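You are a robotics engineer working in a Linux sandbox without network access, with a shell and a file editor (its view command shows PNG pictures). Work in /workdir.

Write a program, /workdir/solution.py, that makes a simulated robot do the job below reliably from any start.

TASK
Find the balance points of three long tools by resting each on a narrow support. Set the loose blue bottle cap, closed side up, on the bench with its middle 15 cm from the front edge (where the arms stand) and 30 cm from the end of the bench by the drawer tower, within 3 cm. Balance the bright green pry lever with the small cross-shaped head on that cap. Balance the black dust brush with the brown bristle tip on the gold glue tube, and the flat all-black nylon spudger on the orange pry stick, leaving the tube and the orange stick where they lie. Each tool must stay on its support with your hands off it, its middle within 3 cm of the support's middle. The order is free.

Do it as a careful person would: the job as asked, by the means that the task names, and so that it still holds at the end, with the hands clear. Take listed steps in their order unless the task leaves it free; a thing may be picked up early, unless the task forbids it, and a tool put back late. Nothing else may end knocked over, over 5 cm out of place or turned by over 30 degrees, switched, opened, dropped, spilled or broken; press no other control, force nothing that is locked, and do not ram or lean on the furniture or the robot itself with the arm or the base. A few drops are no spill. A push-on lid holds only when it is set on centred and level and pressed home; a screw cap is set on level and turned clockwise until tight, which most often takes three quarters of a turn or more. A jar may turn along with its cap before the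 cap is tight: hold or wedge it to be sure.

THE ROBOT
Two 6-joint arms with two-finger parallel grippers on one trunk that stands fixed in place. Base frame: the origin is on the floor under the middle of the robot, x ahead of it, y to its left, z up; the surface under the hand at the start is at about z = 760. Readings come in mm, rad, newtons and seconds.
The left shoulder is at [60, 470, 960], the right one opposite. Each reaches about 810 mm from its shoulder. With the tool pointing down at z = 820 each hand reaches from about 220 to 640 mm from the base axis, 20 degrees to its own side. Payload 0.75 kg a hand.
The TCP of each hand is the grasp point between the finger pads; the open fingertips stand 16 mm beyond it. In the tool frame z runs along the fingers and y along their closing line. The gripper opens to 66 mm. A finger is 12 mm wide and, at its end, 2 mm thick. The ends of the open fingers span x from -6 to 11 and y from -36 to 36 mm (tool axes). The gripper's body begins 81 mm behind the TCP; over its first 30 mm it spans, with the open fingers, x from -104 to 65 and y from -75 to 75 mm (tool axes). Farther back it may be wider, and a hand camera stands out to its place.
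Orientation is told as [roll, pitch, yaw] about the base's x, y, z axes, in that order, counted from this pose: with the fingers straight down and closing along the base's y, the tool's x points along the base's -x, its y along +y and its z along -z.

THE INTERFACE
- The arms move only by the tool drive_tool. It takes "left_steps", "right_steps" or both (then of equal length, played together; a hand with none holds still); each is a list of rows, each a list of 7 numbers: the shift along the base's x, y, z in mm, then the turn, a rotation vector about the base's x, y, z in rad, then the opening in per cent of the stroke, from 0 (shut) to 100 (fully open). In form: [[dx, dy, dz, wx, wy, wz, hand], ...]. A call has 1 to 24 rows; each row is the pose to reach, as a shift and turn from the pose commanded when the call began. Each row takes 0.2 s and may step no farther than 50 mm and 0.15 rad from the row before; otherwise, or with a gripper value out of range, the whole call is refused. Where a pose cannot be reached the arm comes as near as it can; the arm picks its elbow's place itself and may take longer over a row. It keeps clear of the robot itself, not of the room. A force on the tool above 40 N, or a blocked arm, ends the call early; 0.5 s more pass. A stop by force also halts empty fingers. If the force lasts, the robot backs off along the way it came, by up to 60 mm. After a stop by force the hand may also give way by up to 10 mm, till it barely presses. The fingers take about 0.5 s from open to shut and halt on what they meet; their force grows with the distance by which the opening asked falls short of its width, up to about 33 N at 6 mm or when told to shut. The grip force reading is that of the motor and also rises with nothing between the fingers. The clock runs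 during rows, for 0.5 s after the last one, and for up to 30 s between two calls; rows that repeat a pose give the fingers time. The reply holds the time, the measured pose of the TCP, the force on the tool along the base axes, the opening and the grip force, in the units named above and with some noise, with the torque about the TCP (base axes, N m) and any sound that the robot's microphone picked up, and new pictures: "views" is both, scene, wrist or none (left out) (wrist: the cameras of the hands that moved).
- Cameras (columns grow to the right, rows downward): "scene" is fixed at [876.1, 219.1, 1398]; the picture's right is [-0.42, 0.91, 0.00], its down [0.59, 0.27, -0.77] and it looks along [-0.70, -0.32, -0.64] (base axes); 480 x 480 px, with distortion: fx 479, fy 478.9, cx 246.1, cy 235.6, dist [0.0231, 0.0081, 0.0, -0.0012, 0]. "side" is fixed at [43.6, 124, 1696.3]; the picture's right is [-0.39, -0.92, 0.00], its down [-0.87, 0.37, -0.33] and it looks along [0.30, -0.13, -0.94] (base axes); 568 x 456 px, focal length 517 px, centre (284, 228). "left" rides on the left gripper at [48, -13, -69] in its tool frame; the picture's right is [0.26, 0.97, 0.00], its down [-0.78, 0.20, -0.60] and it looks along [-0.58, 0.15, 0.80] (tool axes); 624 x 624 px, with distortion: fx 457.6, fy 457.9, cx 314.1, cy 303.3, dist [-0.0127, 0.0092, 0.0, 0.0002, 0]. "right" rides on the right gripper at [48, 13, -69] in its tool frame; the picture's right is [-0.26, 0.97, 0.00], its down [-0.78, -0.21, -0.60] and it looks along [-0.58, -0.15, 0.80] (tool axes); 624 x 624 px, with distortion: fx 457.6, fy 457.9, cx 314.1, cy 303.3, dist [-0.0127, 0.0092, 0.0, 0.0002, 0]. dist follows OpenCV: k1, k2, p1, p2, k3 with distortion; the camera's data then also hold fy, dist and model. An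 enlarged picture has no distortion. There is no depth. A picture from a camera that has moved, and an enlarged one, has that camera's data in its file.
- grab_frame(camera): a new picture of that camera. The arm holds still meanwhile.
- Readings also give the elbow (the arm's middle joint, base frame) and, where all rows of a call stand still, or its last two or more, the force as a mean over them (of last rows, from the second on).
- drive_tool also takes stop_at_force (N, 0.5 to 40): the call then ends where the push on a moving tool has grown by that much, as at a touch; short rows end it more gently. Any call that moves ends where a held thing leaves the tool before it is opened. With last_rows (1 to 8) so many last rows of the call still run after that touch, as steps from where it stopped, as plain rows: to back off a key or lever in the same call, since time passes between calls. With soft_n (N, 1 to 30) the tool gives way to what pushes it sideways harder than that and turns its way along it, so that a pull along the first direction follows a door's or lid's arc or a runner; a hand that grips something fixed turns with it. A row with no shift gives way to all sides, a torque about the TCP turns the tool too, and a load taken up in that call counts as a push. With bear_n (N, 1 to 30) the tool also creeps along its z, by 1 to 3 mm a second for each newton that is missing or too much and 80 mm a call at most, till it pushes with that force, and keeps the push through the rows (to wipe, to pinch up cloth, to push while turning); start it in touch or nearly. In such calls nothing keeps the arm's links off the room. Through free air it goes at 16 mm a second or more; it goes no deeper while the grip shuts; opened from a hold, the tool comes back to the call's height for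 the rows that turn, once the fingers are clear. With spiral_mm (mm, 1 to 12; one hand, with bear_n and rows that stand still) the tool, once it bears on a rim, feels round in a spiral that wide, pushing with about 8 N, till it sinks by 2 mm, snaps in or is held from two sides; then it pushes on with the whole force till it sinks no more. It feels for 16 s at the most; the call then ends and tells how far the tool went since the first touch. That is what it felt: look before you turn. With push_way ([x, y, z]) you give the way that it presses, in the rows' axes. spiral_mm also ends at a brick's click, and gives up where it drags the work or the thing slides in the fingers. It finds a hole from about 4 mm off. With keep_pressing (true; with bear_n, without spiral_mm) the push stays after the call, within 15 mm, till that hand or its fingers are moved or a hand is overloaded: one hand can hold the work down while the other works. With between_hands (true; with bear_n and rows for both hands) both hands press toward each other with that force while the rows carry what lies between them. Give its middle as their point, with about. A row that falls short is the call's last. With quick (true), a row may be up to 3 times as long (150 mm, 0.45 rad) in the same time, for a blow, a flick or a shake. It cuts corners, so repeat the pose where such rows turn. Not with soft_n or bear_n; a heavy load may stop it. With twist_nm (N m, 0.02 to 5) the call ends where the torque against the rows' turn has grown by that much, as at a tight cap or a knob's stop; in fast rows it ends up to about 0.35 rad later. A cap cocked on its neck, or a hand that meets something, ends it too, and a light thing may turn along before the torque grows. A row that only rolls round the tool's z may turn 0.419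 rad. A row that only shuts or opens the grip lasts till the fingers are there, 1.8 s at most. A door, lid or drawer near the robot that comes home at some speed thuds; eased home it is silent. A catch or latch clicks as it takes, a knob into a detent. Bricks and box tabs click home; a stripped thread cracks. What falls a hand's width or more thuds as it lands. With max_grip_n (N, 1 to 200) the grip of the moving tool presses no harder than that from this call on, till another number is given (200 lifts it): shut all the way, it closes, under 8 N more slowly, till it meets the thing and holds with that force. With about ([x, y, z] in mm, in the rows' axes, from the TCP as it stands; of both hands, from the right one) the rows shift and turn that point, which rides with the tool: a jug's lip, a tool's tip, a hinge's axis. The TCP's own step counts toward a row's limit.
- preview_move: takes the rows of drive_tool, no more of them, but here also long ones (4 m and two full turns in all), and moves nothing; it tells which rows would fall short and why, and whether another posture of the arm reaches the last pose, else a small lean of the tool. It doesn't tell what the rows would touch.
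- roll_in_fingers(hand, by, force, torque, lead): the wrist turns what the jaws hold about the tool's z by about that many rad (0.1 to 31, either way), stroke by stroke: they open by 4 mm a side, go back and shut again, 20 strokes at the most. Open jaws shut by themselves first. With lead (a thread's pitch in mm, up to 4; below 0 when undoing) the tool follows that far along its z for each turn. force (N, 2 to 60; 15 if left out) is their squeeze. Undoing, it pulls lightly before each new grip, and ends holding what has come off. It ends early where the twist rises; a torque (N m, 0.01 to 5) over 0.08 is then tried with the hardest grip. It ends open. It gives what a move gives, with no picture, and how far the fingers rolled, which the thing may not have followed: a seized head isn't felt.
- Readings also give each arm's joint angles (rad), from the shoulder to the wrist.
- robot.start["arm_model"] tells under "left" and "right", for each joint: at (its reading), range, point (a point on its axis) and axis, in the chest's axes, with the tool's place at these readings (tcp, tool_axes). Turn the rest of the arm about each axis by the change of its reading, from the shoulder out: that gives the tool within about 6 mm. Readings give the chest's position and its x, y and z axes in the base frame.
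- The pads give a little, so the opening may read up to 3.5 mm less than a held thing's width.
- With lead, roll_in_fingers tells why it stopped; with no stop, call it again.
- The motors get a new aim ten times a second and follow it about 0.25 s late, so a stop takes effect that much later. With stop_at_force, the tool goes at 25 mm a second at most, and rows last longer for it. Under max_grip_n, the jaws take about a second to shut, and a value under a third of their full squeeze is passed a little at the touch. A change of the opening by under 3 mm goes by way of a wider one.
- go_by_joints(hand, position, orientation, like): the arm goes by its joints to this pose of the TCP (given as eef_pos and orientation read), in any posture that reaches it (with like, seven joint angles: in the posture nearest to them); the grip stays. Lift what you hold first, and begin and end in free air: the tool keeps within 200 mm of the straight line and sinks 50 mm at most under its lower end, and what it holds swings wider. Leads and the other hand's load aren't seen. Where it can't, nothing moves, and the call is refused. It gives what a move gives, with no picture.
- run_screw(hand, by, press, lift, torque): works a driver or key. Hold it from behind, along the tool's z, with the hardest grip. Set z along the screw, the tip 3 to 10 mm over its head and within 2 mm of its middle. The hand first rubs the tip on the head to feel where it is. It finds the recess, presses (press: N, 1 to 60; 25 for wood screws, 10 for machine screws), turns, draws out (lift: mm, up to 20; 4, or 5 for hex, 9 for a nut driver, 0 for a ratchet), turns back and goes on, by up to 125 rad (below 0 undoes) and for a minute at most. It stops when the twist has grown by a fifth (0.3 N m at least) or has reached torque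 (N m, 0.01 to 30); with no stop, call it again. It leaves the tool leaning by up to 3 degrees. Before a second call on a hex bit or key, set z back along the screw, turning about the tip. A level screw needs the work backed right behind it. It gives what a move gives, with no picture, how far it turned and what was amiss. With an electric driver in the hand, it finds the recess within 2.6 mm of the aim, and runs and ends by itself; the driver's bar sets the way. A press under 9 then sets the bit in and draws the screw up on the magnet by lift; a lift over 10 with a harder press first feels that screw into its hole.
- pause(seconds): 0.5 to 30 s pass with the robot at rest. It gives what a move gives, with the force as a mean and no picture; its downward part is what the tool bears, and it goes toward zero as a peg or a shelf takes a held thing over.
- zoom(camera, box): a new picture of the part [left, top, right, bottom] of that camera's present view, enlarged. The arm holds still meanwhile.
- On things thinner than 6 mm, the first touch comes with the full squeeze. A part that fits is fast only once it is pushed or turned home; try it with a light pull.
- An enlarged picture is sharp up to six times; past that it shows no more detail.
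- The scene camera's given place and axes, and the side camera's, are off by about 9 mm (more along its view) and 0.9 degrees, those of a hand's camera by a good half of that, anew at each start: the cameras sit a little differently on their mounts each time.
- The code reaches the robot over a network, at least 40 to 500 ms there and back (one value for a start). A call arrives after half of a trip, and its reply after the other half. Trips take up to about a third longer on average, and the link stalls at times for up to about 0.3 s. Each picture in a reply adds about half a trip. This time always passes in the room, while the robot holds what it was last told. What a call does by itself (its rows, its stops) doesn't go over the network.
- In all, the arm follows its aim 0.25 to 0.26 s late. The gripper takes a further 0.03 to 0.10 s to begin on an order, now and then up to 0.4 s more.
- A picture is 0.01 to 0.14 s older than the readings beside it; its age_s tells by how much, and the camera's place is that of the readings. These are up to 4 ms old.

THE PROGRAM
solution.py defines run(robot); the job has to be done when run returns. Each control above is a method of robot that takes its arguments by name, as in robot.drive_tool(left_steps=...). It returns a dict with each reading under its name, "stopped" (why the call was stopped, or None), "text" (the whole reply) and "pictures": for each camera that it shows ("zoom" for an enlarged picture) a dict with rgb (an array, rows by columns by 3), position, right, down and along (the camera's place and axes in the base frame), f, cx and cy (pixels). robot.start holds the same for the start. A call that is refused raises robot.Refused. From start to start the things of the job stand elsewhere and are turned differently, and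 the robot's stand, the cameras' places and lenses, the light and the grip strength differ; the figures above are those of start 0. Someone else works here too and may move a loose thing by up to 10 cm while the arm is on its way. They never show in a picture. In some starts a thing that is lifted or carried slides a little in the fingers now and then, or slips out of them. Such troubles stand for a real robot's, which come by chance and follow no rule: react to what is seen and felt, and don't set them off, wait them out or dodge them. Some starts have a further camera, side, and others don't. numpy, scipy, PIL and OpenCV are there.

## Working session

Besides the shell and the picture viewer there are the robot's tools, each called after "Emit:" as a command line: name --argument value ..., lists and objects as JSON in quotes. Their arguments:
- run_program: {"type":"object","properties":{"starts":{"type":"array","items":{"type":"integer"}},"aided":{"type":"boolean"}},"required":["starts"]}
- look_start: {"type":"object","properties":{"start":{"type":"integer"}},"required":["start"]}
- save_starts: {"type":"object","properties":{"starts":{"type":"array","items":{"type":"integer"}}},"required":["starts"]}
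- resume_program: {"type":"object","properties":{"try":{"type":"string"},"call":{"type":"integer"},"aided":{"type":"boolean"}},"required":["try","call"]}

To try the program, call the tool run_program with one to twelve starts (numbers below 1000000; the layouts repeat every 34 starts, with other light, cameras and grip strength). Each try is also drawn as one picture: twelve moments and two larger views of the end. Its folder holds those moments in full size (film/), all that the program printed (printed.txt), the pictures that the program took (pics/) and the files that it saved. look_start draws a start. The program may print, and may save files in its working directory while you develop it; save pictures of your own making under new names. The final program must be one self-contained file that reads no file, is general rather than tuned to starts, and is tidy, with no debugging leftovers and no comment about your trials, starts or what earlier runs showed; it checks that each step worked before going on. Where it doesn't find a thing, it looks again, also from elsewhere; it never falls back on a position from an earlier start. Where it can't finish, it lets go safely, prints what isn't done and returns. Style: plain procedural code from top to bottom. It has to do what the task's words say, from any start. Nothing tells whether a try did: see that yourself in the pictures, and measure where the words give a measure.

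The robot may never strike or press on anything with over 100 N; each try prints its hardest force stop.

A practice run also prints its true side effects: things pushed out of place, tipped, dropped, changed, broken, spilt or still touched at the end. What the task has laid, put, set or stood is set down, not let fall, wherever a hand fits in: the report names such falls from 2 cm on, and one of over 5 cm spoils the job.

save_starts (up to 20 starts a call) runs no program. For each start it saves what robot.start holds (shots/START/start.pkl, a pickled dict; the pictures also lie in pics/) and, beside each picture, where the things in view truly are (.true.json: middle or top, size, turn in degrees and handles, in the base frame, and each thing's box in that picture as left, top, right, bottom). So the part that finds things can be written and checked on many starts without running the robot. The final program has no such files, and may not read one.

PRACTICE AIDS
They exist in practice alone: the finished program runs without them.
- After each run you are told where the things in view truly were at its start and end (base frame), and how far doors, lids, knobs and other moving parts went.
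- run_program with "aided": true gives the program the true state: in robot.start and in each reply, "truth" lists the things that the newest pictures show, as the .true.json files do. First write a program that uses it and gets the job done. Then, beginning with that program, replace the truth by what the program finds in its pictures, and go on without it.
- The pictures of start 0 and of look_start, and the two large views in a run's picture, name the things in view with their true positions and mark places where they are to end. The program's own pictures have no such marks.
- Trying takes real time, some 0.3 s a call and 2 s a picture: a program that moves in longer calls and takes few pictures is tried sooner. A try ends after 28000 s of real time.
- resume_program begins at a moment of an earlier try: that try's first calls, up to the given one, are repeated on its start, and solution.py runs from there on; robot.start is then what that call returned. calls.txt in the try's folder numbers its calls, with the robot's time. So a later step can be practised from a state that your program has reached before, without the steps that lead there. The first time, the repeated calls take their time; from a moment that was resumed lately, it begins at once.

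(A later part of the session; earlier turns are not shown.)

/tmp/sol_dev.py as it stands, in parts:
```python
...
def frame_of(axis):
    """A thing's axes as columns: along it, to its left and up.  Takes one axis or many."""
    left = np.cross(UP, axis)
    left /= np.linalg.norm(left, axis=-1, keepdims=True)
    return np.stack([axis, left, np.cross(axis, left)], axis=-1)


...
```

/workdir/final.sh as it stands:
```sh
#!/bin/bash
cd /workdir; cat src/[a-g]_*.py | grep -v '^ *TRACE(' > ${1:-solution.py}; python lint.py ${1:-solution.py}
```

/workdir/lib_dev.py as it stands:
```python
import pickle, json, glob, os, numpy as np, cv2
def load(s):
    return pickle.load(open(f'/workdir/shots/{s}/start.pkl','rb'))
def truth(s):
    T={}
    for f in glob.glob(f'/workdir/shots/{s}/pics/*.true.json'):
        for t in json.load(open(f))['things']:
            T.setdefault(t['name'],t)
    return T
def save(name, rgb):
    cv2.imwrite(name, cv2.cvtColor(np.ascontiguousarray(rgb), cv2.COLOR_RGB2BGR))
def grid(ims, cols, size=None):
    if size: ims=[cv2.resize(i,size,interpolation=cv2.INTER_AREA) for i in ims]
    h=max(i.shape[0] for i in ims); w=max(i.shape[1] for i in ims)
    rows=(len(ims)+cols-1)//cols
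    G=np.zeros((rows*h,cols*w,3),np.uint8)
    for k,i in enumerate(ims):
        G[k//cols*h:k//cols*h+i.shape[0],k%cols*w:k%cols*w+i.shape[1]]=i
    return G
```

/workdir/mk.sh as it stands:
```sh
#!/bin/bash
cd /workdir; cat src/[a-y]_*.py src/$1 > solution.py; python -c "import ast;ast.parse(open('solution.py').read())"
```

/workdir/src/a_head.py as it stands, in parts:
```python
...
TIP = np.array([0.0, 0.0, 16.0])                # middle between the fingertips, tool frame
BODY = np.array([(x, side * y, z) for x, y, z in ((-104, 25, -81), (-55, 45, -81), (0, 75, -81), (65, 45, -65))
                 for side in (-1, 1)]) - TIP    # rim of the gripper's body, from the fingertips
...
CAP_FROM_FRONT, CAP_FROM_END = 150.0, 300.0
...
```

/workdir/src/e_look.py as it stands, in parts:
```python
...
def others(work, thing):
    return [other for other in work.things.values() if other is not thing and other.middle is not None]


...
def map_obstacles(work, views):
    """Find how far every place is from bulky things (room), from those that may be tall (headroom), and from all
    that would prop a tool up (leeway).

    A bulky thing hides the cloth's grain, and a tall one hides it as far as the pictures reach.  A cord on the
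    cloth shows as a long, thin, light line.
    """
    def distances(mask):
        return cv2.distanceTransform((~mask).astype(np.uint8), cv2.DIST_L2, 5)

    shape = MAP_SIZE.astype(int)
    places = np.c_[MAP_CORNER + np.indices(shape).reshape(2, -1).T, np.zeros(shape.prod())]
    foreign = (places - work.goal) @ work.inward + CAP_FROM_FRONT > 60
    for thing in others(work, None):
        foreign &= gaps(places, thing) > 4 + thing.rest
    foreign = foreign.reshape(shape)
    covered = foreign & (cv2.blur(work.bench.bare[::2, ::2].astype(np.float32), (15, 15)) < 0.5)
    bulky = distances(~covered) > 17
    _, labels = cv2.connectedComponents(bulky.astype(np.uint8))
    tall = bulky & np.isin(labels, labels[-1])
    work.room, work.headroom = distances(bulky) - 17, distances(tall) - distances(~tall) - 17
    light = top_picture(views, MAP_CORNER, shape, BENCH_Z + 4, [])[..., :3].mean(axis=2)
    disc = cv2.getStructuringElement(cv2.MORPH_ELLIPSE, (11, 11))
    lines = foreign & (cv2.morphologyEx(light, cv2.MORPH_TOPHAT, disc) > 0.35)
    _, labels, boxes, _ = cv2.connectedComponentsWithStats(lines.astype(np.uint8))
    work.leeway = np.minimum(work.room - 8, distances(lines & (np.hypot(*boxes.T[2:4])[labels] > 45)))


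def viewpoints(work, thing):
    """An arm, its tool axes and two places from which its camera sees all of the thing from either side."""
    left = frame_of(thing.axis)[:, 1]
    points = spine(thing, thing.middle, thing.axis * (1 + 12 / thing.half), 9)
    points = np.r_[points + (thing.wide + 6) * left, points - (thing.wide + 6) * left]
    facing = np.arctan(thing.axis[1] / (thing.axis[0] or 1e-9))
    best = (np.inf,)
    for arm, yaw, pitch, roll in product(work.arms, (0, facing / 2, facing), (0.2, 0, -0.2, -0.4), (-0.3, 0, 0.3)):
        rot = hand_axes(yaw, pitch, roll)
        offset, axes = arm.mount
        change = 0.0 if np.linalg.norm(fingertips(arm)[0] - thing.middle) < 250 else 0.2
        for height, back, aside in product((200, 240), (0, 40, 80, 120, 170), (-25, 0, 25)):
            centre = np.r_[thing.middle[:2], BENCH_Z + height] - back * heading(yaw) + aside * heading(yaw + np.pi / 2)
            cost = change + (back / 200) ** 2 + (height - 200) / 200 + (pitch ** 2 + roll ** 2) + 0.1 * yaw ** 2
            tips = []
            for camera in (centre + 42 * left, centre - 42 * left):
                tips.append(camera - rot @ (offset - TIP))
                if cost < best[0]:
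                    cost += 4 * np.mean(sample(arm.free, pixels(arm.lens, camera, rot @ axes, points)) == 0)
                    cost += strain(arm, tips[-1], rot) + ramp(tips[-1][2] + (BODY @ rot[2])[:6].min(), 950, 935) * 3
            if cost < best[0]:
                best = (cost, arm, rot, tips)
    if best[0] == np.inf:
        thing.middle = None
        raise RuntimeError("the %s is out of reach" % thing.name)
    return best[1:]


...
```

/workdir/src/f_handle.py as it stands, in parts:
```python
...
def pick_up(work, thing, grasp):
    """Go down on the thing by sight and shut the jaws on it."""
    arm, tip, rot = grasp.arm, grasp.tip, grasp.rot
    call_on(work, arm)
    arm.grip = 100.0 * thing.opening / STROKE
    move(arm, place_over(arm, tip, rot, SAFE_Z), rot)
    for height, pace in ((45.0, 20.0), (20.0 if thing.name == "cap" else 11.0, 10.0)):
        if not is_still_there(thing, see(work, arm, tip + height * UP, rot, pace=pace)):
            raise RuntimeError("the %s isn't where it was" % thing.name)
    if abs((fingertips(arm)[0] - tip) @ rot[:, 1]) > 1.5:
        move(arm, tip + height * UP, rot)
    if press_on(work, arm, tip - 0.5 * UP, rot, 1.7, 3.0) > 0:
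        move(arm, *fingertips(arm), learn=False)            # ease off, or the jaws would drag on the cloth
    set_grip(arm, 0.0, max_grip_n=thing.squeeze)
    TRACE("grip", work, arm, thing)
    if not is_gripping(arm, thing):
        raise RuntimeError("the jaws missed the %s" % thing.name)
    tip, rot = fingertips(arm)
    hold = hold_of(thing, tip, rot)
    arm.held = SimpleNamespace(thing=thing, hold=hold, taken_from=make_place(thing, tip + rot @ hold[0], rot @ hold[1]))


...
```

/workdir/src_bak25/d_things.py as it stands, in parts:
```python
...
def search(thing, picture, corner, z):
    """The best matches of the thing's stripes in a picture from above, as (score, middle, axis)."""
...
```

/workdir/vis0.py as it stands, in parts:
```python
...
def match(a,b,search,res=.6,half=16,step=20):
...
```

View /workdir/v/show.png

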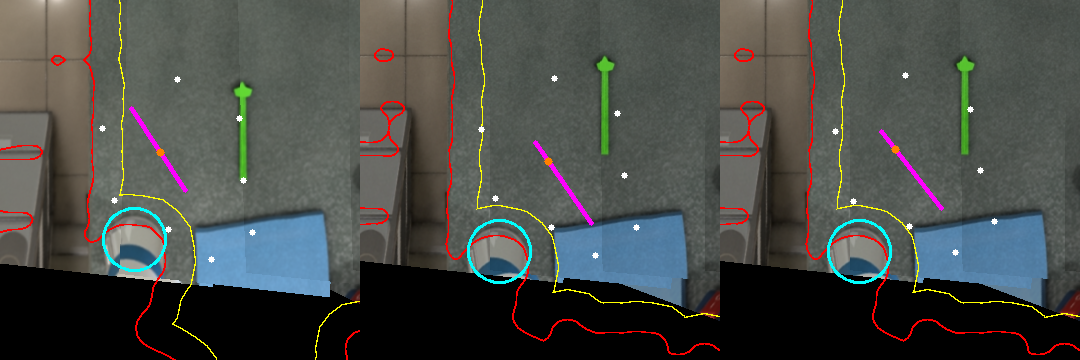

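```bash
cd /workdir; python - <<'E'
from devlib import *
seen={}
for s in range(34):
    for k,v in truth(s).items():
        if 'centre' in v and 'size' in v: seen.setdefault(k,(s,np.round(v['centre']).tolist(),np.round(v['size']).tolist()))
for k,v in seen.items(): print(k,v)
D=pickle.load(open('/tmp/w_022_start117.pkl','rb'))
V=[v for v in D['V'] if v.side=='right']
save('v/show.png',grid([V[0].rgb,V[1].rgb],2,(500,500)))
print([np.round(v.pos) for v in V[:2]])
E
```

```text
bottle cap (0, [470.0, -160.0, 768.0], [32.0, 32.0, 16.0])
pry lever (0, [406.0, -352.0, 762.0], [19.0, 98.0, 5.0])
dust brush (0, [286.0, 107.0, 764.0], [7.0, 175.0, 8.0])
glue tube (0, [391.0, -43.0, 769.0], [28.0, 18.0, 93.0])
nylon spudger (0, [285.0, 138.0, 762.0], [7.0, 146.0, 4.0])
pry stick (0, [400.0, 201.0, 761.0], [11.0, 80.0, 3.0])
glue cap (0, [391.0, -2.0, 769.0], [12.0, 12.0, 21.0])
screw dish (0, [515.0, 125.0, 767.0], [80.0, 78.0, 14.0])
water bottle (0, [527.0, -402.0, 844.0], [62.0, 62.0, 168.0])
battery charger (0, [640.0, -140.0, 787.0], [100.0, 140.0, 54.0])
warming plate (6, [780.0, 40.0, 795.0], [140.0, 210.0, 70.0])
[array([ 291., -459., 1071.]), array([ 292., -350., 1068.])]
```

View /workdir/v/show.png

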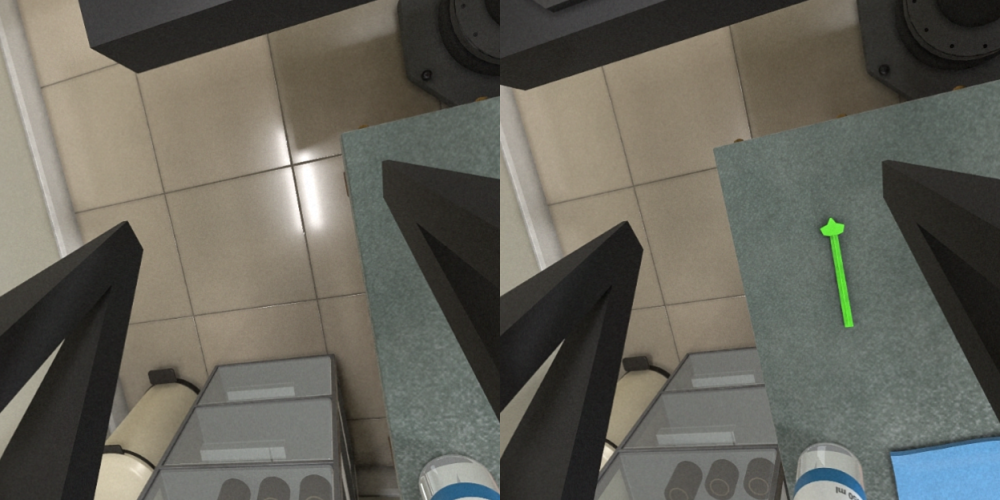

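```bash
cd /workdir; python - <<'E'
p='src/e_look.py'; s=open(p).read()
old=s[s.index("    foreign = (places - work.goal)"):s.index("    for thing in others(work, None):\n        foreign &=")]
new="""    from_front, from_end, _ = ((places - work.goal) @ frame_of(work.inward) + [CAP_FROM_FRONT, CAP_FROM_END, 0]).T
    foreign = from_front > 60
"""
s=s.replace(old,new)
s=s.replace("tall = bulky & np.isin(labels, labels[-1])","tall = bulky & np.isin(labels, labels[-1]) & (from_end > 0).reshape(shape)")
s=s.replace('(BODY @ rot[2])[:6]','(BODY @ rot[2])[:8]')
open(p,'w').write(s)
p='src/a_head.py'; s=open(p).read()
old=s[s.index('BODY = '):s.index('DOWN = ')]
new='''BODY = np.array([(x, side * y, z)               # rim of the gripper's body, from the fingertips
                 for x, y, z in ((-104, 25, -81), (-60, 30, -81), (-25, 72, -81), (10, 75, -81), (65, 45, -65))
                 for side in (-1, 1)]) - TIP
'''
open(p,'w').write(s.replace(old,new))
E
grep -n "def frame_of" -A6 src/*.py; python t54.py | sed 's/ f[0-9-]* c/ c/g' | cut -c1-170;  python t52.py | awk -F'|' '{split($1,a," "); print a[1] "|" $2 "|" $3 "|" $4}' | head -32 | grep 'p-'
```

```text
src/d_things.py:79:def frame_of(axis):
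src/d_things.py-80-    """A thing's axes as columns: along it, to its left and up.  Takes one axis or many."""
src/d_things.py-81-    left = np.cross(UP, axis)
src/d_things.py-82-    left /= np.linalg.norm(left, axis=-1, keepdims=True)
src/d_things.py-83-    return np.stack([axis, left, np.cross(axis, left)], axis=-1)
src/d_things.py-84-
src/d_things.py-85-
start112 d136 c0.6 p0.00 b37 | d126 c0.3 p0.00 b20 | d115 c1.0 p0.00 b16 | d101 c0.9 p0.00 b14 | d125 c0.7 p0.00 b25 | d115 c0.9 p0.00 b24 | d138 c0.7 p0.00 b37
start120 d121 c1.0 p0.00 b17 | d116 c0.4 p0.00 b15 | d126 c0.7 p0.00 b41 | d127 c0.8 p0.00 b25 | d107 c1.2 p-0.15 b15 | d93 c1.4 p0.00 b9 | d93 c1.1 p-0.42 b23
start122 d129 c0.9 p0.00 b16 | d110 c0.9 p0.00 b26 | d129 c0.7 p0.00 b37 | d121 c0.7 p0.00 b10 | d128 c0.3 p0.00 b20 | d131 c0.5 p0.00 b21 | d126 c1.0 p0.00 b23
start133 d123 c0.6 p0.00 b18 | d118 c1.0 p-0.15 b29 | d93 c1.3 p-0.15 b11 | d138 c0.9 p0.00 b27 | d137 c0.9 p0.00 b49 | d96 c1.0 p0.00 b9 | d135 c0.3 p0.00 b26
start130 d128 c1.6 p-0.30 b53 | d108 c1.3 p-0.15 b18 | d137 c1.3 p-0.15 b48 | d127 c1.6 p-0.42 b57 | d117 c2.0 p-0.55 b56 | d116 c1.5 p-0.30 b41 | d99 c2.4 p-0.55 b66
start132 d104 c0.8 p-0.15 b15 | d135 c1.2 p-0.42 b41 | d112 c1.2 p-0.42 b44 | d122 c1.0 p-0.30 b36 | d139 c0.4 p0.00 b40 | d89 c1.5 p-0.30 b15 | d112 c1.0 p-0.30 b39
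start134 d111 c1.3 p-0.15 b13 | d111 c1.1 p-0.15 b22 | d102 c1.3 p-0.15 b19 | d137 c0.8 p0.00 b28 | d114 c0.7 p-0.15 b21 | d86 c1.7 p-0.42 b15 | d94 c1.6 p-0.30 b19
start107| sp 0.3 p0.00 h95/64 | ca 0.3 p-0.15 h30/83 | le 0.3 p0.00 h27/52
start108| sp 0.1 p0.00 h130/157 | ca 0.3 p-0.15 h29/80 | le 0.2 p0.00 h28/50
start111| sp 0.3 p0.00 h161/86 | ca 0.3 p-0.15 h30/82 | le 0.0 p0.00 h68/50
start113| sp 0.7 p0.00 h205/68 | ca 0.4 p-0.15 h28/81 | le 0.0 p0.00 h134/51
start114| sp 0.2 p0.00 h207/89 | ca 0.6 p-0.30 h33/91 | le 0.0 p0.00 h46/55
start115| sp 0.7 p0.00 h77/95 | ca 0.1 p0.00 h34/125 | le 0.9 p-0.42 h38/121
start117| sp 0.1 p0.00 h207/162 | ca 0.4 p-0.15 h28/80 | le 0.3 p0.00 h45/51
start118| sp 0.5 p0.00 h210/99 | ca 0.3 p-0.15 h30/119 | le 0.0 p0.00 h37/95
start114| sp 0.2 p0.00 h207/98 | ca 0.6 p-0.30 h34/92 | le 0.0 p0.00 h46/56
start120| sp 0.0 p0.00 h192/96 | ca 0.3 p-0.15 h45/142 | le 0.5 p0.00 h50/97
start133| sp 2.3 p0.00 h228/108 | ca 0.3 p-0.15 h72/184 | le 0.6 p0.00 h58/138
start125| sp 0.0 p0.00 h122/225 | ca 0.4 p-0.15 h28/82 | le 0.2 p0.00 h28/51
start127| sp 0.2 p0.00 h141/78 | ca 0.6 p-0.30 h35/96 | le 0.6 p-0.30 h41/72
start129| sp 0.1 p0.00 h125/112 | ca 0.5 p-0.15 h28/81 | le 0.0 p0.00 h41/53
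start130| sp 0.1 p0.00 h105/194 | ca 0.3 p-0.15 h30/81 | le 1.7 p-0.55 h26/103
start131| sp 0.0 p0.00 h231/111 | ca 0.4 p-0.15 h29/82 | le 0.6 p-0.30 h37/73
start132| sp 0.3 p0.00 h127/192 | ca 0.2 p0.00 h28/93 | le 0.6 p-0.30 h36/95
start134| sp 0.2 p0.00 h115/103 | ca 0.3 p-0.15 h83/192 | le 0.6 p0.00 h33/146Traceback (most recent call last):
  File "/workdir/t54.py", line 34, in <module>
    save('v/show.png',grid(ims,3,(360,360)))
                      ~~~~^^^^^^^^^^^^^^^^^
  File "/workdir/lib_dev.py", line 14, in grid
    h=max(i.shape[0] for i in ims); w=max(i.shape[1] for i in ims)
ValueError: max() iterable argument is empty
```

```bash
cd /workdir; grep -n "STOPPED\|TROUBLE" runs/026_start254/trace.txt runs/026_start264/trace.txt | cut -c1-220; echo; n=$(grep -n "left the tool\|leaves\|has left" runs/026_start254/trace.txt | head -1 | cut -d: -f1); sed -n "$((n-14)),$((n+2))p" runs/026_start254/trace.txt | sed 's/shift.* w / w /' | cut -c1-170; echo; n=$(grep -n "missed" runs/026_start264/trace.txt | head -1 | cut -d: -f1); sed -n "$((n-14)),$((n+6))p" runs/026_start264/trace.txt | sed 's/shift.* w / w /' | cut -c1-170
```

```text
runs/026_start254/trace.txt:2:TROUBLE FAULT survey
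runs/026_start254/trace.txt:3:TROUBLE FAULT survey
runs/026_start254/trace.txt:47:STOPPED 211.6 stopped in row 4 (right hand): the held thing left the tool; the commanded pose is now the measured one
runs/026_start254/trace.txt:48:TROUBLE the right arm was stopped: stopped in row 4 (right hand): the held thing left the tool; the commanded pose is now the measured one
runs/026_start254/trace.txt:69:STOPPED 257.5 stopped in row 2 (right hand): the force on the tool changed by as much as was asked; the commanded pose now lies on the row's line, as far along as the tool got
runs/026_start254/trace.txt:70:TROUBLE slipped
runs/026_start254/trace.txt:136:STOPPED 399.5 stopped in row 2 (left hand): the force on the tool changed by as much as was asked; the commanded pose now lies on the row's line, as far along as the tool got
runs/026_start254/trace.txt:137:TROUBLE slipped
runs/026_start254/trace.txt:188:STOPPED 506.9 stopped in row 2 (right hand): the force on the tool changed by as much as was asked; the commanded pose now lies on the row's line, as far along as the tool got
runs/026_start254/trace.txt:189:TROUBLE slipped
runs/026_start264/trace.txt:89:TROUBLE the jaws missed the spudger
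runs/026_start264/trace.txt:160:TROUBLE the cap isn't where it was

 see 13 right ok aim [435.0, -146.0, 0.2] err [-0.3, -1.1, 0.3] [-0.2, -0.0, -0.1]  w 6.1 F [2.1, 1.2, 4.4]
release lever off [-0.5, -1.0, 0.0] slope 0.0 hand [ 0.17 -0.01 -0.  ]
 see 14 right ok aim [374.6, -128.5, 119.6] err [1.1, 3.0, -0.4] [0.5, 0.0, 0.6]  w 65.9 F [11.2, 11.4, -1.2]
 see 15 right ok aim [389.1, -211.2, 119.6] err [0.4, 1.4, -0.8] [0.6, 0.0, -0.3]  w 65.9 F [11.2, 7.1, -2.1]
close lever 0.53 ([415.3, -150.4, 2.3], 9.9, 'tilt', -1.2)
plan brush 1.84 right [322.6, 38.8, 761.5] [-0.  -0.3  0. ] hold [-22.6, -0.0, 4.8] end [446.0, -59.1, 773.0] [ 0.48 -0.3   0.32]
plan brush 0.89 right [322.6, 38.8, 760.7] [-0.   -0.15  0.  ] hold [-23.2, -0.0, 0.6] end [416.0, -209.1, 763.6] [-0.   -0.15  0.2 ]
 see 16 right ok aim [322.6, 38.8, 45.7] err [0.3, -7.3, -4.3] [-2.1, 0.6, 0.2]  w 19.4 F [-1.7, -5.1, 0.9]
  still brush 0.44 [0.0, -0.4, 0.0] shown 0.32
 see 17 right ok aim [322.6, 38.8, 11.7] err [0.4, -0.4, -0.3] [0.2, -0.3, -0.4]  w 19.4 F [-0.3, 0.2, 1.4]
  still brush 0.35 [-0.0, -0.5, 0.0] shown 0.29
 see 18 right ok aim [322.6, 38.8, 0.2] err [0.0, 1.7, 1.8] [0.4, 0.2, -0.3]  w 19.4 F [-8.5, -20.7, 1.1]
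 see 19 right ok aim [322.6, 38.8, -0.1] err [1.2, 1.1, 1.5] [0.3, -0.2, -0.2]  w 19.4 F [6.6, 15.8, 2.7]
grip brush 6.5 [324.8, 41.1, 764.2]
STOPPED 211.6 stopped in row 4 (right hand): the held thing left the tool; the commanded pose is now the measured one
TROUBLE the right arm was stopped: stopped in row 4 (right hand): the held thing left the tool; the commanded pose is now the measured one
 see 20 right ok aim [268.3, -12.6, 119.6] err [1.0, 4.2, -2.0] [0.0, -0.8, 0.3]  w 65.5 F [2.7, 6.4, -2.7]

grip spudger 6.2 [342.9, 126.6, 761.1]
 see 37 left ok aim [342.9, 126.6, 23.1] err [0.2, 0.9, -0.7] [0.4, 0.2, 0.3]  w 6.2 F [-1.1, 1.1, -5.7]
 see 38 left ok aim [380.6, 178.7, 23.1] err [1.4, 0.7, 0.2] [0.7, -0.4, 0.2]  w 6.2 F [1.3, -0.4, -3.8]
 see 39 left ok aim [380.6, 178.7, 5.1] err [0.2, -0.6, 0.2] [-0.5, 0.2, 0.1]  w 6.2 F [4.6, -5.0, 2.1]
 see 40 left ok aim [380.6, 178.7, 0.8] err [0.4, -0.2, 1.2] [-0.1, -0.2, 0.1]  w 6.2 F [-3.9, 3.4, 1.4]
release spudger off [0.3, -0.4, 0.9] slope 0.2 hand [ 0.26  0.   -0.  ]
plan spudger 1.77 left [350.6, 125.8, 760.0] [0. 0. 0.] hold [30.0, 0.0, -2.0] end [469.9, 213.1, 765.0] [1.74 0.   0.  ]
plan spudger 1.77 left [350.6, 125.8, 760.0] [0. 0. 0.] hold [30.0, 0.0, -2.0] end [469.9, 213.1, 765.0] [1.74 0.   0.  ]
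 see 41 left ok aim [350.6, 125.8, 45.0] err [-0.5, 0.4, 0.8] [-0.3, -0.1, 0.3]  w 19.2 F [-0.7, -0.1, 3.0]
  still spudger 0.22 [0.0, 1.0, 0.0] shown 0.56
 see 42 left ok aim [350.6, 125.8, 11.0] err [-2.1, 1.0, -0.2] [-0.1, 0.4, -0.0]  w 19.2 F [-7.4, 7.3, 1.1]
  still spudger 0.26 [-0.0, -0.1, 0.0] shown 0.38
 see 43 left ok aim [350.6, 125.8, -0.5] err [-1.2, 0.6, 1.6] [-0.0, 0.4, -0.0]  w 19.4 F [-3.3, 2.7, 4.9]
grip spudger 0.0 [350.1, 126.1, 761.0]
TROUBLE the jaws missed the spudger
 see 44 left ok aim [239.1, 157.3, 113.1] err [2.2, 0.1, 2.2] [-0.7, -0.7, 0.3]  w 65.9 F [0.3, 0.7, -5.6]
 see 45 left ok aim [239.2, 73.3, 113.1] err [-2.8, -1.0, 1.4] [-0.4, -0.2, 0.3]  w 65.9 F [-4.6, 9.4, -1.8]
close spudger 0.70 ([354.3, 171.4, 2.7], 14.8, 'tilt', 0.0)
 see 46 left ok aim [289.6, 120.7, 113.1] err [1.0, 0.5, -0.7] [0.6, -0.2, -0.1]  w 65.9 F [8.4, -11.8, -1.8]
 see 47 left ok aim [268.0, 201.8, 113.1] err [1.9, 0.9, 1.3] [0.2, 0.0, -0.1]  w 65.9 F [1.6, -2.1, -3.0]
close spudger 0.70 ([354.1, 171.3, 3.1], 14.9, 'tilt', -0.0)
```

```bash
cd /workdir; python - <<'E'
import re,glob,collections
rows=[]
for f in sorted(glob.glob('runs/02[1-6]_*/trace.txt')):
    L=open(f).read().split('\n')
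    for i,l in enumerate(L):
        m=re.match(r'grip (\w+) (\S+) \[(.*)\]',l)
        if not m: continue
        k=i-1; sees=[]
        while L[k].startswith(' see'): sees.append(L[k]); k-=1
        def p(s):
            a=eval(re.search(r'aim (\[.*?\])',s).group(1)); e=eval(re.search(r'err (\[.*?\])',s).group(1)); F=eval(re.search(r'F (\[.*?\])',s).group(1))
            return a,e,F
        a,e,F=p(sees[0]); a0=p(sees[-1])[0]
        z=eval(m.group(3))[2]-760
        rows.append((f[5:8],f[14:17],m.group(1),len(sees),a0[2]-a[2],a[2]+e[2],z,F,float(m.group(2)),a0[2]))
for era,sel in (('before',lambda r:r[0]<'025'),('after',lambda r:r[0]>='025')):
    R=[r for r in rows if sel(r)]
    print(era,len(R),'multi',sum(r[3]>1 for r in R))
    for r in R:
        if r[3]>1 and r[2]!='cap': print('  ',r[1],r[2],'n',r[3],'past %.1f'%r[4],'aim %.1f z %.1f -> %.1f'%(r[9],r[5],r[6]),'F',r[7],'w',r[8])
E
```

```text
Traceback (most recent call last):
  File "<stdin>", line 13, in <module>
IndexError: list index out of range
```

```bash
cd /workdir; cat > t55.py <<'E'
import re,glob,collections,sys
rows=[]
for f in sorted(glob.glob('runs/%s_*/trace.txt'%sys.argv[1])):
    L=open(f).read().split('\n')
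    for i,l in enumerate(L):
        m=re.match(r'grip (\w+) (\S+) \[(.*)\]',l)
        if not m: continue
        k=i-1; sees=[]
        while L[k].startswith(' see'): sees.append(L[k]); k-=1
        if not sees: continue
        def p(s):
            a=eval(re.search(r'aim (\[.*?\])',s).group(1)); e=eval(re.search(r'err (\[.*?\])',s).group(1)); F=eval(re.search(r'F (\[.*?\])',s).group(1))
            return a,e,F
        a,e,F=p(sees[0]); a0=p(sees[-1])[0]
        z=eval(m.group(3))[2]-760
        rows.append((f[5:8],f[14:17],m.group(1),len(sees),a0[2]-a[2],a[2]+e[2],z,F,float(m.group(2)),a0[2],L[i+1][:7],[p(s)[1][2]+p(s)[0][2] for s in sees[::-1]]))
for era,sel in (('before',lambda r:r[0]<'025'),('after',lambda r:r[0]>='025')):
    R=[r for r in rows if sel(r)]
    print(era,len(R),'multi',sum(r[3]>1 for r in R))
    for r in R:
        if r[3]>1 and r[2]!='cap': print('  ',r[1],r[2][:3],'past %.1f'%r[4],'aim %.1f'%r[9],' '.join('%.1f'%z for z in r[11]),'-> %.1f'%r[6],'F',[round(x) for x in r[7]],'w',r[8],r[10] if r[10][0]!=' ' else '')
E
python t55.py '02[2-6]'
```

```text
before 194 multi 77
   104 bru past 0.5 aim 0.2 3.1 0.9 -> 1.0 F [-1, 0, 0] w 6.6 
   104 spu past 0.5 aim -0.5 1.1 -0.4 -> -0.4 F [2, -2, 4] w 6.0 
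   106 bru past 0.5 aim 1.5 4.0 4.0 4.0 -> 4.0 F [-6, -12, 4] w 5.6 
   106 bru past 0.5 aim 0.2 2.9 2.9 2.9 -> 2.9 F [0, -1, 8] w 6.6 
   106 spu past 0.5 aim -0.5 1.8 1.7 1.8 -> 1.6 F [-7, 12, 6] w 5.6 
   106 lev past 0.5 aim -0.5 2.1 2.0 2.0 -> 2.1 F [2, 2, 19] w 6.3 
   107 bru past 0.5 aim 1.5 3.3 3.2 3.4 -> 3.2 F [-4, -8, 5] w 6.0 
   107 bru past 0.5 aim 0.2 1.8 1.7 -> 1.8 F [-1, 0, 5] w 6.4 
   107 spu past 0.5 aim -0.5 1.2 0.5 -> 0.7 F [2, -1, 2] w 6.4 
   107 lev past 0.5 aim -0.5 1.3 0.8 -> 0.8 F [3, 0, 4] w 6.0 
   108 bru past 0.5 aim 2.3 4.0 3.6 -> 3.5 F [-3, -2, 7] w 5.5 
   111 bru past 0.5 aim 1.0 3.2 3.4 3.3 -> 3.3 F [-6, -15, 2] w 6.1 
   111 bru past 0.5 aim 0.2 2.6 2.6 2.6 -> 2.3 F [-7, -6, 3] w 6.3 
   111 spu past 0.5 aim -0.5 2.1 2.3 2.3 -> 2.0 F [-2, 1, 4] w 6.3 
   111 lev past 0.5 aim -0.5 1.9 1.8 1.8 -> 1.9 F [2, 1, 6] w 6.1 
   112 bru past 0.5 aim 0.2 2.5 3.6 1.8 -> 1.5 F [1, 1, 2] w 5.9 
   113 bru past 0.5 aim -0.5 3.0 0.8 -> 0.8 F [1, 3, 1] w 7.0 
   113 lev past 0.5 aim -0.5 1.3 0.9 -> 0.8 F [-5, -4, 4] w 6.1 
   114 bru past 0.5 aim -0.5 5.5 6.8 6.3 -> 6.2 F [-3, -5, 0] w 0.0 TROUBLE
   114 bru past 0.5 aim -0.5 6.4 7.0 3.7 -> 5.9 F [-3, -5, 2] w 0.6 TROUBLE
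   114 bru past 0.5 aim -0.5 2.8 -0.5 -> 0.1 F [-4, -7, -1] w 7.0 
   114 bru past 0.5 aim 0.2 2.2 0.4 -> 1.0 F [-9, -8, 0] w 6.8 
   115 bru past 0.5 aim -0.5 1.2 1.2 1.2 -> 1.4 F [7, -9, 6] w 6.5 
   115 bru past 0.5 aim -0.5 4.2 2.2 1.7 -> 1.7 F [-1, -1, 2] w 6.8 
   115 spu past 0.5 aim -0.5 1.3 1.3 1.3 -> 1.4 F [-7, 5, 5] w 6.2 
   115 lev past 0.5 aim -0.5 1.6 1.5 1.6 -> 1.4 F [5, 4, 3] w 6.2 
   117 bru past 0.5 aim 1.0 2.6 2.2 -> 2.2 F [9, 21, 6] w 6.5 
   117 bru past 0.5 aim 0.2 2.4 1.2 -> 1.3 F [-4, -3, 1] w 6.3 
   118 bru past 0.5 aim 0.2 2.1 1.7 1.4 -> 1.9 F [9, 20, 1] w 5.9 
   118 bru past 0.5 aim 0.2 1.8 1.5 -> 1.4 F [-5, -5, 2] w 6.2 
   114 bru past 1.6 aim -0.5 2.6 -0.7 -> -0.7 F [6, 11, 2] w 5.2 
   119 bru past 0.5 aim -0.5 1.5 1.4 -> 2.5 F [-14, -25, 2] w 5.8 
   119 bru past 0.3 aim 0.2 2.1 2.2 -> 2.1 F [-10, -8, 4] w 7.0 
   120 bru past 0.3 aim 0.2 2.0 1.4 -> 1.5 F [13, 12, 4] w 6.4 
   120 spu past 1.9 aim -0.5 2.9 0.6 -> 0.4 F [-7, 10, 5] w 6.1 
   121 bru past 0.7 aim 1.0 3.2 2.4 -> 2.1 F [8, 8, 2] w 6.1 
   121 lev past 0.4 aim -0.5 1.4 0.5 -> 0.8 F [6, 2, 1] w 6.1 
   122 lev past 1.4 aim -0.5 2.4 1.2 -> 1.2 F [0, -1, 3] w 6.1 
   128 bru past 2.5 aim 0.2 4.3 1.8 -> 1.7 F [-3, -9, 4] w 5.9 
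   133 bru past 0.5 aim 1.5 3.5 3.4 -> 3.6 F [-2, 4, 2] w 5.3 
   133 bru past 0.3 aim 0.2 2.0 1.8 -> 1.7 F [-3, -4, 2] w 6.2 
   133 spu past 1.3 aim -0.5 1.3 2.0 1.8 -> 1.2 F [4, -4, 2] w 6.2 
   140 bru past 3.1 aim 1.5 4.0 4.1 4.1 4.2 -> 4.2 F [-1, -1, 8] w 5.8 
   140 bru past 4.1 aim 0.2 3.1 3.0 3.1 3.1 -> 2.7 F [-14, -12, 8] w 7.2 
   140 spu past 1.6 aim -0.5 1.9 1.7 1.7 -> 1.7 F [0, 1, 7] w 6.0 
   140 spu past 1.1 aim 1.5 4.1 3.6 -> 3.6 F [-2, -3, 8] w 5.5 
   140 spu past 4.9 aim -0.5 2.2 2.1 2.1 2.5 2.1 -> 1.7 F [3, -3, 6] w 6.5 
   140 lev past 1.5 aim -0.5 1.7 1.8 1.7 -> 1.8 F [-6, -4, 15] w 6.2 
   140 bru past 9.0 aim -0.5 5.1 5.1 5.0 5.0 5.0 -> 5.1 F [-15, 7, 20] w 15.6 TROUBLE
   149 bru past 1.7 aim 1.0 3.4 3.3 3.4 -> 3.3 F [-7, 12, 9] w 6.3 
   149 bru past 1.4 aim 0.2 2.4 2.5 2.4 -> 2.5 F [-1, -2, 4] w 7.0 
   149 spu past 0.6 aim -0.5 1.6 1.4 -> 1.3 F [2, -3, 3] w 6.1 
   149 lev past 1.3 aim -0.5 1.6 1.7 1.7 -> 2.0 F [-15, -8, 7] w 6.1 
   125 bru past 1.9 aim -0.5 2.1 1.8 1.8 -> 1.7 F [-8, -18, 3] w 6.4 
   125 bru past 1.7 aim 0.2 2.5 2.6 2.6 -> 2.6 F [-2, -1, 9] w 6.5 
   125 spu past 0.6 aim -0.5 1.6 1.6 -> 1.5 F [5, -6, 13] w 6.1 
   125 lev past 0.6 aim -0.5 1.6 1.5 -> 1.6 F [-4, -4, 6] w 6.1 
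   127 bru past 1.8 aim -0.5 1.9 1.9 1.9 -> 2.0 F [5, 8, 8] w 6.3 
   127 bru past 2.0 aim 0.2 2.7 2.7 2.7 -> 2.7 F [-11, -10, 4] w 6.3 
   127 spu past 1.1 aim -0.5 2.1 2.0 -> 1.9 F [-2, 2, 10] w 5.5 
   127 lev past 0.9 aim -0.5 1.9 2.0 -> 2.3 F [-7, -3, 9] w 6.3 
   131 bru past 0.4 aim -0.5 1.4 1.6 -> 1.7 F [4, 9, -4] w 7.0 
   131 bru past 0.5 aim 0.2 2.3 2.2 -> 2.2 F [-5, -4, 2] w 6.2 
   131 spu past 0.5 aim -0.5 1.5 1.5 -> 1.5 F [-2, 4, 3] w 6.1 
   131 lev past 1.1 aim 0.2 2.2 2.3 2.3 -> 2.1 F [-3, 0, 7] w 6.4 
   132 bru past 0.8 aim -0.5 1.8 0.7 -> 1.0 F [-6, -9, 2] w 5.9 
   132 spu past 2.5 aim -0.5 2.1 2.4 0.6 -> 0.7 F [-7, 8, 4] w 5.6 
   134 bru past 0.6 aim 1.0 3.1 2.7 -> 2.6 F [9, 21, 5] w 6.0 
   134 bru past 0.2 aim 0.2 1.9 1.9 -> 2.0 F [-5, -5, 3] w 6.9 
   135 bru past 1.0 aim 1.5 4.1 3.1 -> 3.1 F [9, 13, 3] w 5.9 
   174 bru past 3.4 aim 1.5 4.1 4.2 4.2 4.2 -> 4.2 F [-9, -16, 6] w 5.8 
   174 bru past 4.7 aim 0.2 3.3 3.3 3.3 3.3 -> 2.9 F [-11, -8, 10] w 14.2 TROUBLE
   174 bru past 3.7 aim -0.5 2.3 2.2 2.2 2.2 -> 2.5 F [-7, -5, 9] w 8.8 
   174 bru past 1.5 aim 0.2 3.2 3.4 -> 3.0 F [-8, -7, 10] w 6.3 
   174 bru past 1.2 aim 0.2 2.9 3.0 -> 2.9 F [-4, -4, 11] w 6.5 
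   174 spu past 2.0 aim -0.5 2.0 2.0 1.9 -> 2.0 F [4, -6, 11] w 6.0 
after 133 multi 37
   205 bru past 2.9 aim 0.2 4.6 1.7 -> 1.6 F [7, 11, 4] w 6.7 FAULT s
   207 bru past 0.4 aim 1.5 3.4 3.2 -> 3.6 F [1, -2, 4] w 6.1 
   207 bru past 0.2 aim 0.2 1.9 1.7 -> 2.0 F [3, 4, 4] w 6.7 
   207 lev past 0.3 aim 0.2 2.1 1.5 -> 2.0 F [-3, -2, 2] w 5.8 
   209 bru past 1.6 aim 1.5 4.6 3.3 -> 4.6 F [0, 0, 6] w 6.1 
   212 bru past 1.8 aim 1.0 3.3 3.4 3.3 -> 3.5 F [-3, 4, 4] w 5.4 
   212 bru past 0.7 aim -0.5 1.7 1.2 -> 1.3 F [1, 1, 5] w 7.0 FAULT s
   212 bru past 0.6 aim 1.0 3.1 3.1 -> 4.2 F [-3, -6, 2] w 5.9 
   212 spu past 1.6 aim -0.5 1.6 2.0 1.5 -> 1.9 F [0, -1, 6] w 6.2 
   212 lev past 0.5 aim -0.5 1.5 1.4 -> 1.5 F [0, 2, 5] w 6.2 
   219 bru past 1.2 aim 0.2 2.9 0.9 -> 1.9 F [13, 11, 4] w 7.0 
   219 spu past 1.7 aim -0.5 1.9 1.8 0.1 -> 0.3 F [3, -3, 3] w 6.2 
   222 bru past 0.2 aim 0.2 2.0 1.5 -> 1.9 F [-7, -7, 2] w 6.3 FAULT s
   228 bru past 1.8 aim 1.5 4.2 3.7 3.8 -> 4.2 F [0, 1, 2] w 5.8 
   228 bru past 0.2 aim 0.2 2.0 2.2 -> 2.6 F [-11, -9, 2] w 6.4 
   243 bru past 0.7 aim 1.5 3.7 3.3 -> 3.7 F [8, 14, 3] w 5.2 
   243 bru past 0.5 aim 1.5 3.6 3.4 -> 4.6 F [-14, -14, 2] w 6.7 
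   243 lev past 0.6 aim -0.5 1.6 1.0 -> 1.2 F [5, 2, 9] w 5.9 
   249 bru past 1.1 aim -0.5 2.1 0.6 -> 1.0 F [-3, -6, 2] w 6.4 
   249 spu past 0.4 aim -0.5 1.4 0.6 -> 1.9 F [-6, 6, 1] w 6.2 
   251 bru past 1.4 aim -0.5 1.7 1.7 1.6 -> 1.7 F [-2, 2, 6] w 6.3 
   251 bru past 1.3 aim -0.5 1.6 1.7 1.8 -> 2.3 F [-14, -23, 2] w 6.6 
   251 bru past 0.4 aim 0.2 2.2 2.3 -> 2.6 F [-4, -5, 6] w 6.3 
   251 spu past 1.3 aim -0.5 1.7 1.6 1.7 -> 1.9 F [-1, -1, 6] w 5.9 FAULT s
   251 lev past 0.4 aim -0.5 1.4 1.4 -> 1.9 F [-7, -3, 7] w 5.9 
   251 lev past 0.3 aim -0.5 1.3 1.3 -> 1.6 F [-9, -4, 6] w 6.3 FAULT s
   254 bru past 0.3 aim 0.2 2.0 1.4 -> 4.2 F [7, 16, 3] w 6.5 STOPPED
   254 bru past 0.9 aim 0.2 2.6 1.5 -> 1.8 F [5, 11, 5] w 6.8 
   258 bru past 1.0 aim 0.2 2.7 1.8 -> 2.1 F [-12, -11, 2] w 6.9 
   258 spu past 0.5 aim 1.0 2.9 2.4 -> 3.1 F [-3, 4, 2] w 5.6 
   258 spu past 0.6 aim 1.0 3.1 2.6 -> 3.5 F [-5, 5, 3] w 5.6 
   258 spu past 0.4 aim 2.1 4.0 4.1 -> 4.4 F [-6, 8, 2] w 5.9 
   264 bru past 0.4 aim 1.5 3.5 3.5 -> 4.2 F [-8, -13, 6] w 7.0 
   269 bru past 0.5 aim 1.5 3.5 3.5 -> 4.2 F [-4, 4, 5] w 5.8 
   269 spu past 0.3 aim -0.5 1.3 1.2 -> 1.4 F [2, -2, 4] w 6.5 
   269 lev past 0.3 aim -0.5 1.3 1.3 -> 1.6 F [0, 0, 3] w 6.1 
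   269 lev past 0.3 aim -0.5 1.3 1.3 -> 1.5 F [-6, -1, 6] w 6.1 
```

```bash
cd /workdir; sed -i 's/if press_on(work, arm, tip - 0.5 \* UP, rot, 1.7, 3.0) > 0:/if press_on(work, arm, tip - 0.5 * UP, rot, 1.7, 3.0) > 2.5:/' src/f_handle.py; grep -n "> 2.5:" src/f_handle.py; ./final.sh /tmp/final.py; ./mk.sh z_main.py; cat src/z_main.py | tail -18; cat brief.sh
```

```text
176:    if press_on(work, arm, tip - 0.5 * UP, rot, 1.7, 3.0) > 2.5:
unused globals {'run'}
unused attrs set()
long [] lines 1402

real_run = run
def run(robot):
    import traceback
    class Spy:
        start = robot.start
        Refused = robot.Refused
        def drive_tool(self, **k):
            r = robot.drive_tool(**k)
            if r['stopped']: say('STOPPED', r['time_s'], r['stopped'][:200])
            for line in r['text'].split('\n'):
                if not line.startswith(('time_s', 'left_', 'right_', 'chest')) and 'pic' not in line and 'joints allow' not in line and line.strip() and not r['stopped']: say('TEXT', r['time_s'], line[:200])
            return r
    try:
        real_run(Spy())
    except Exception:
        traceback.print_exc()
        pickle.dump(dict(views=LOG, moves=MOVES, survey=[slim(v) for v in SURVEYS]), open('log.pkl', 'wb'))
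#!/bin/bash
# one line per start: events worth knowing
for d in runs/$1_*; do echo "== $d lost=$(grep -c LOST $d/trace.txt) grips=$(grep -c '^grip' $d/trace.txt) $(grep '^grip' $d/trace.txt | awk '{printf "%s:%s ", substr($2,1,2), $3}')"; grep -E "TROUBLE|STOPPED|NUDGE|TEXT|calibrated False" $d/trace.txt | cut -c1-200 | uniq -c; grep "^balanced" $d/trace.txt | tail -3 | sed 's/balanced? //' | tr '\n' ';'; echo; done
```

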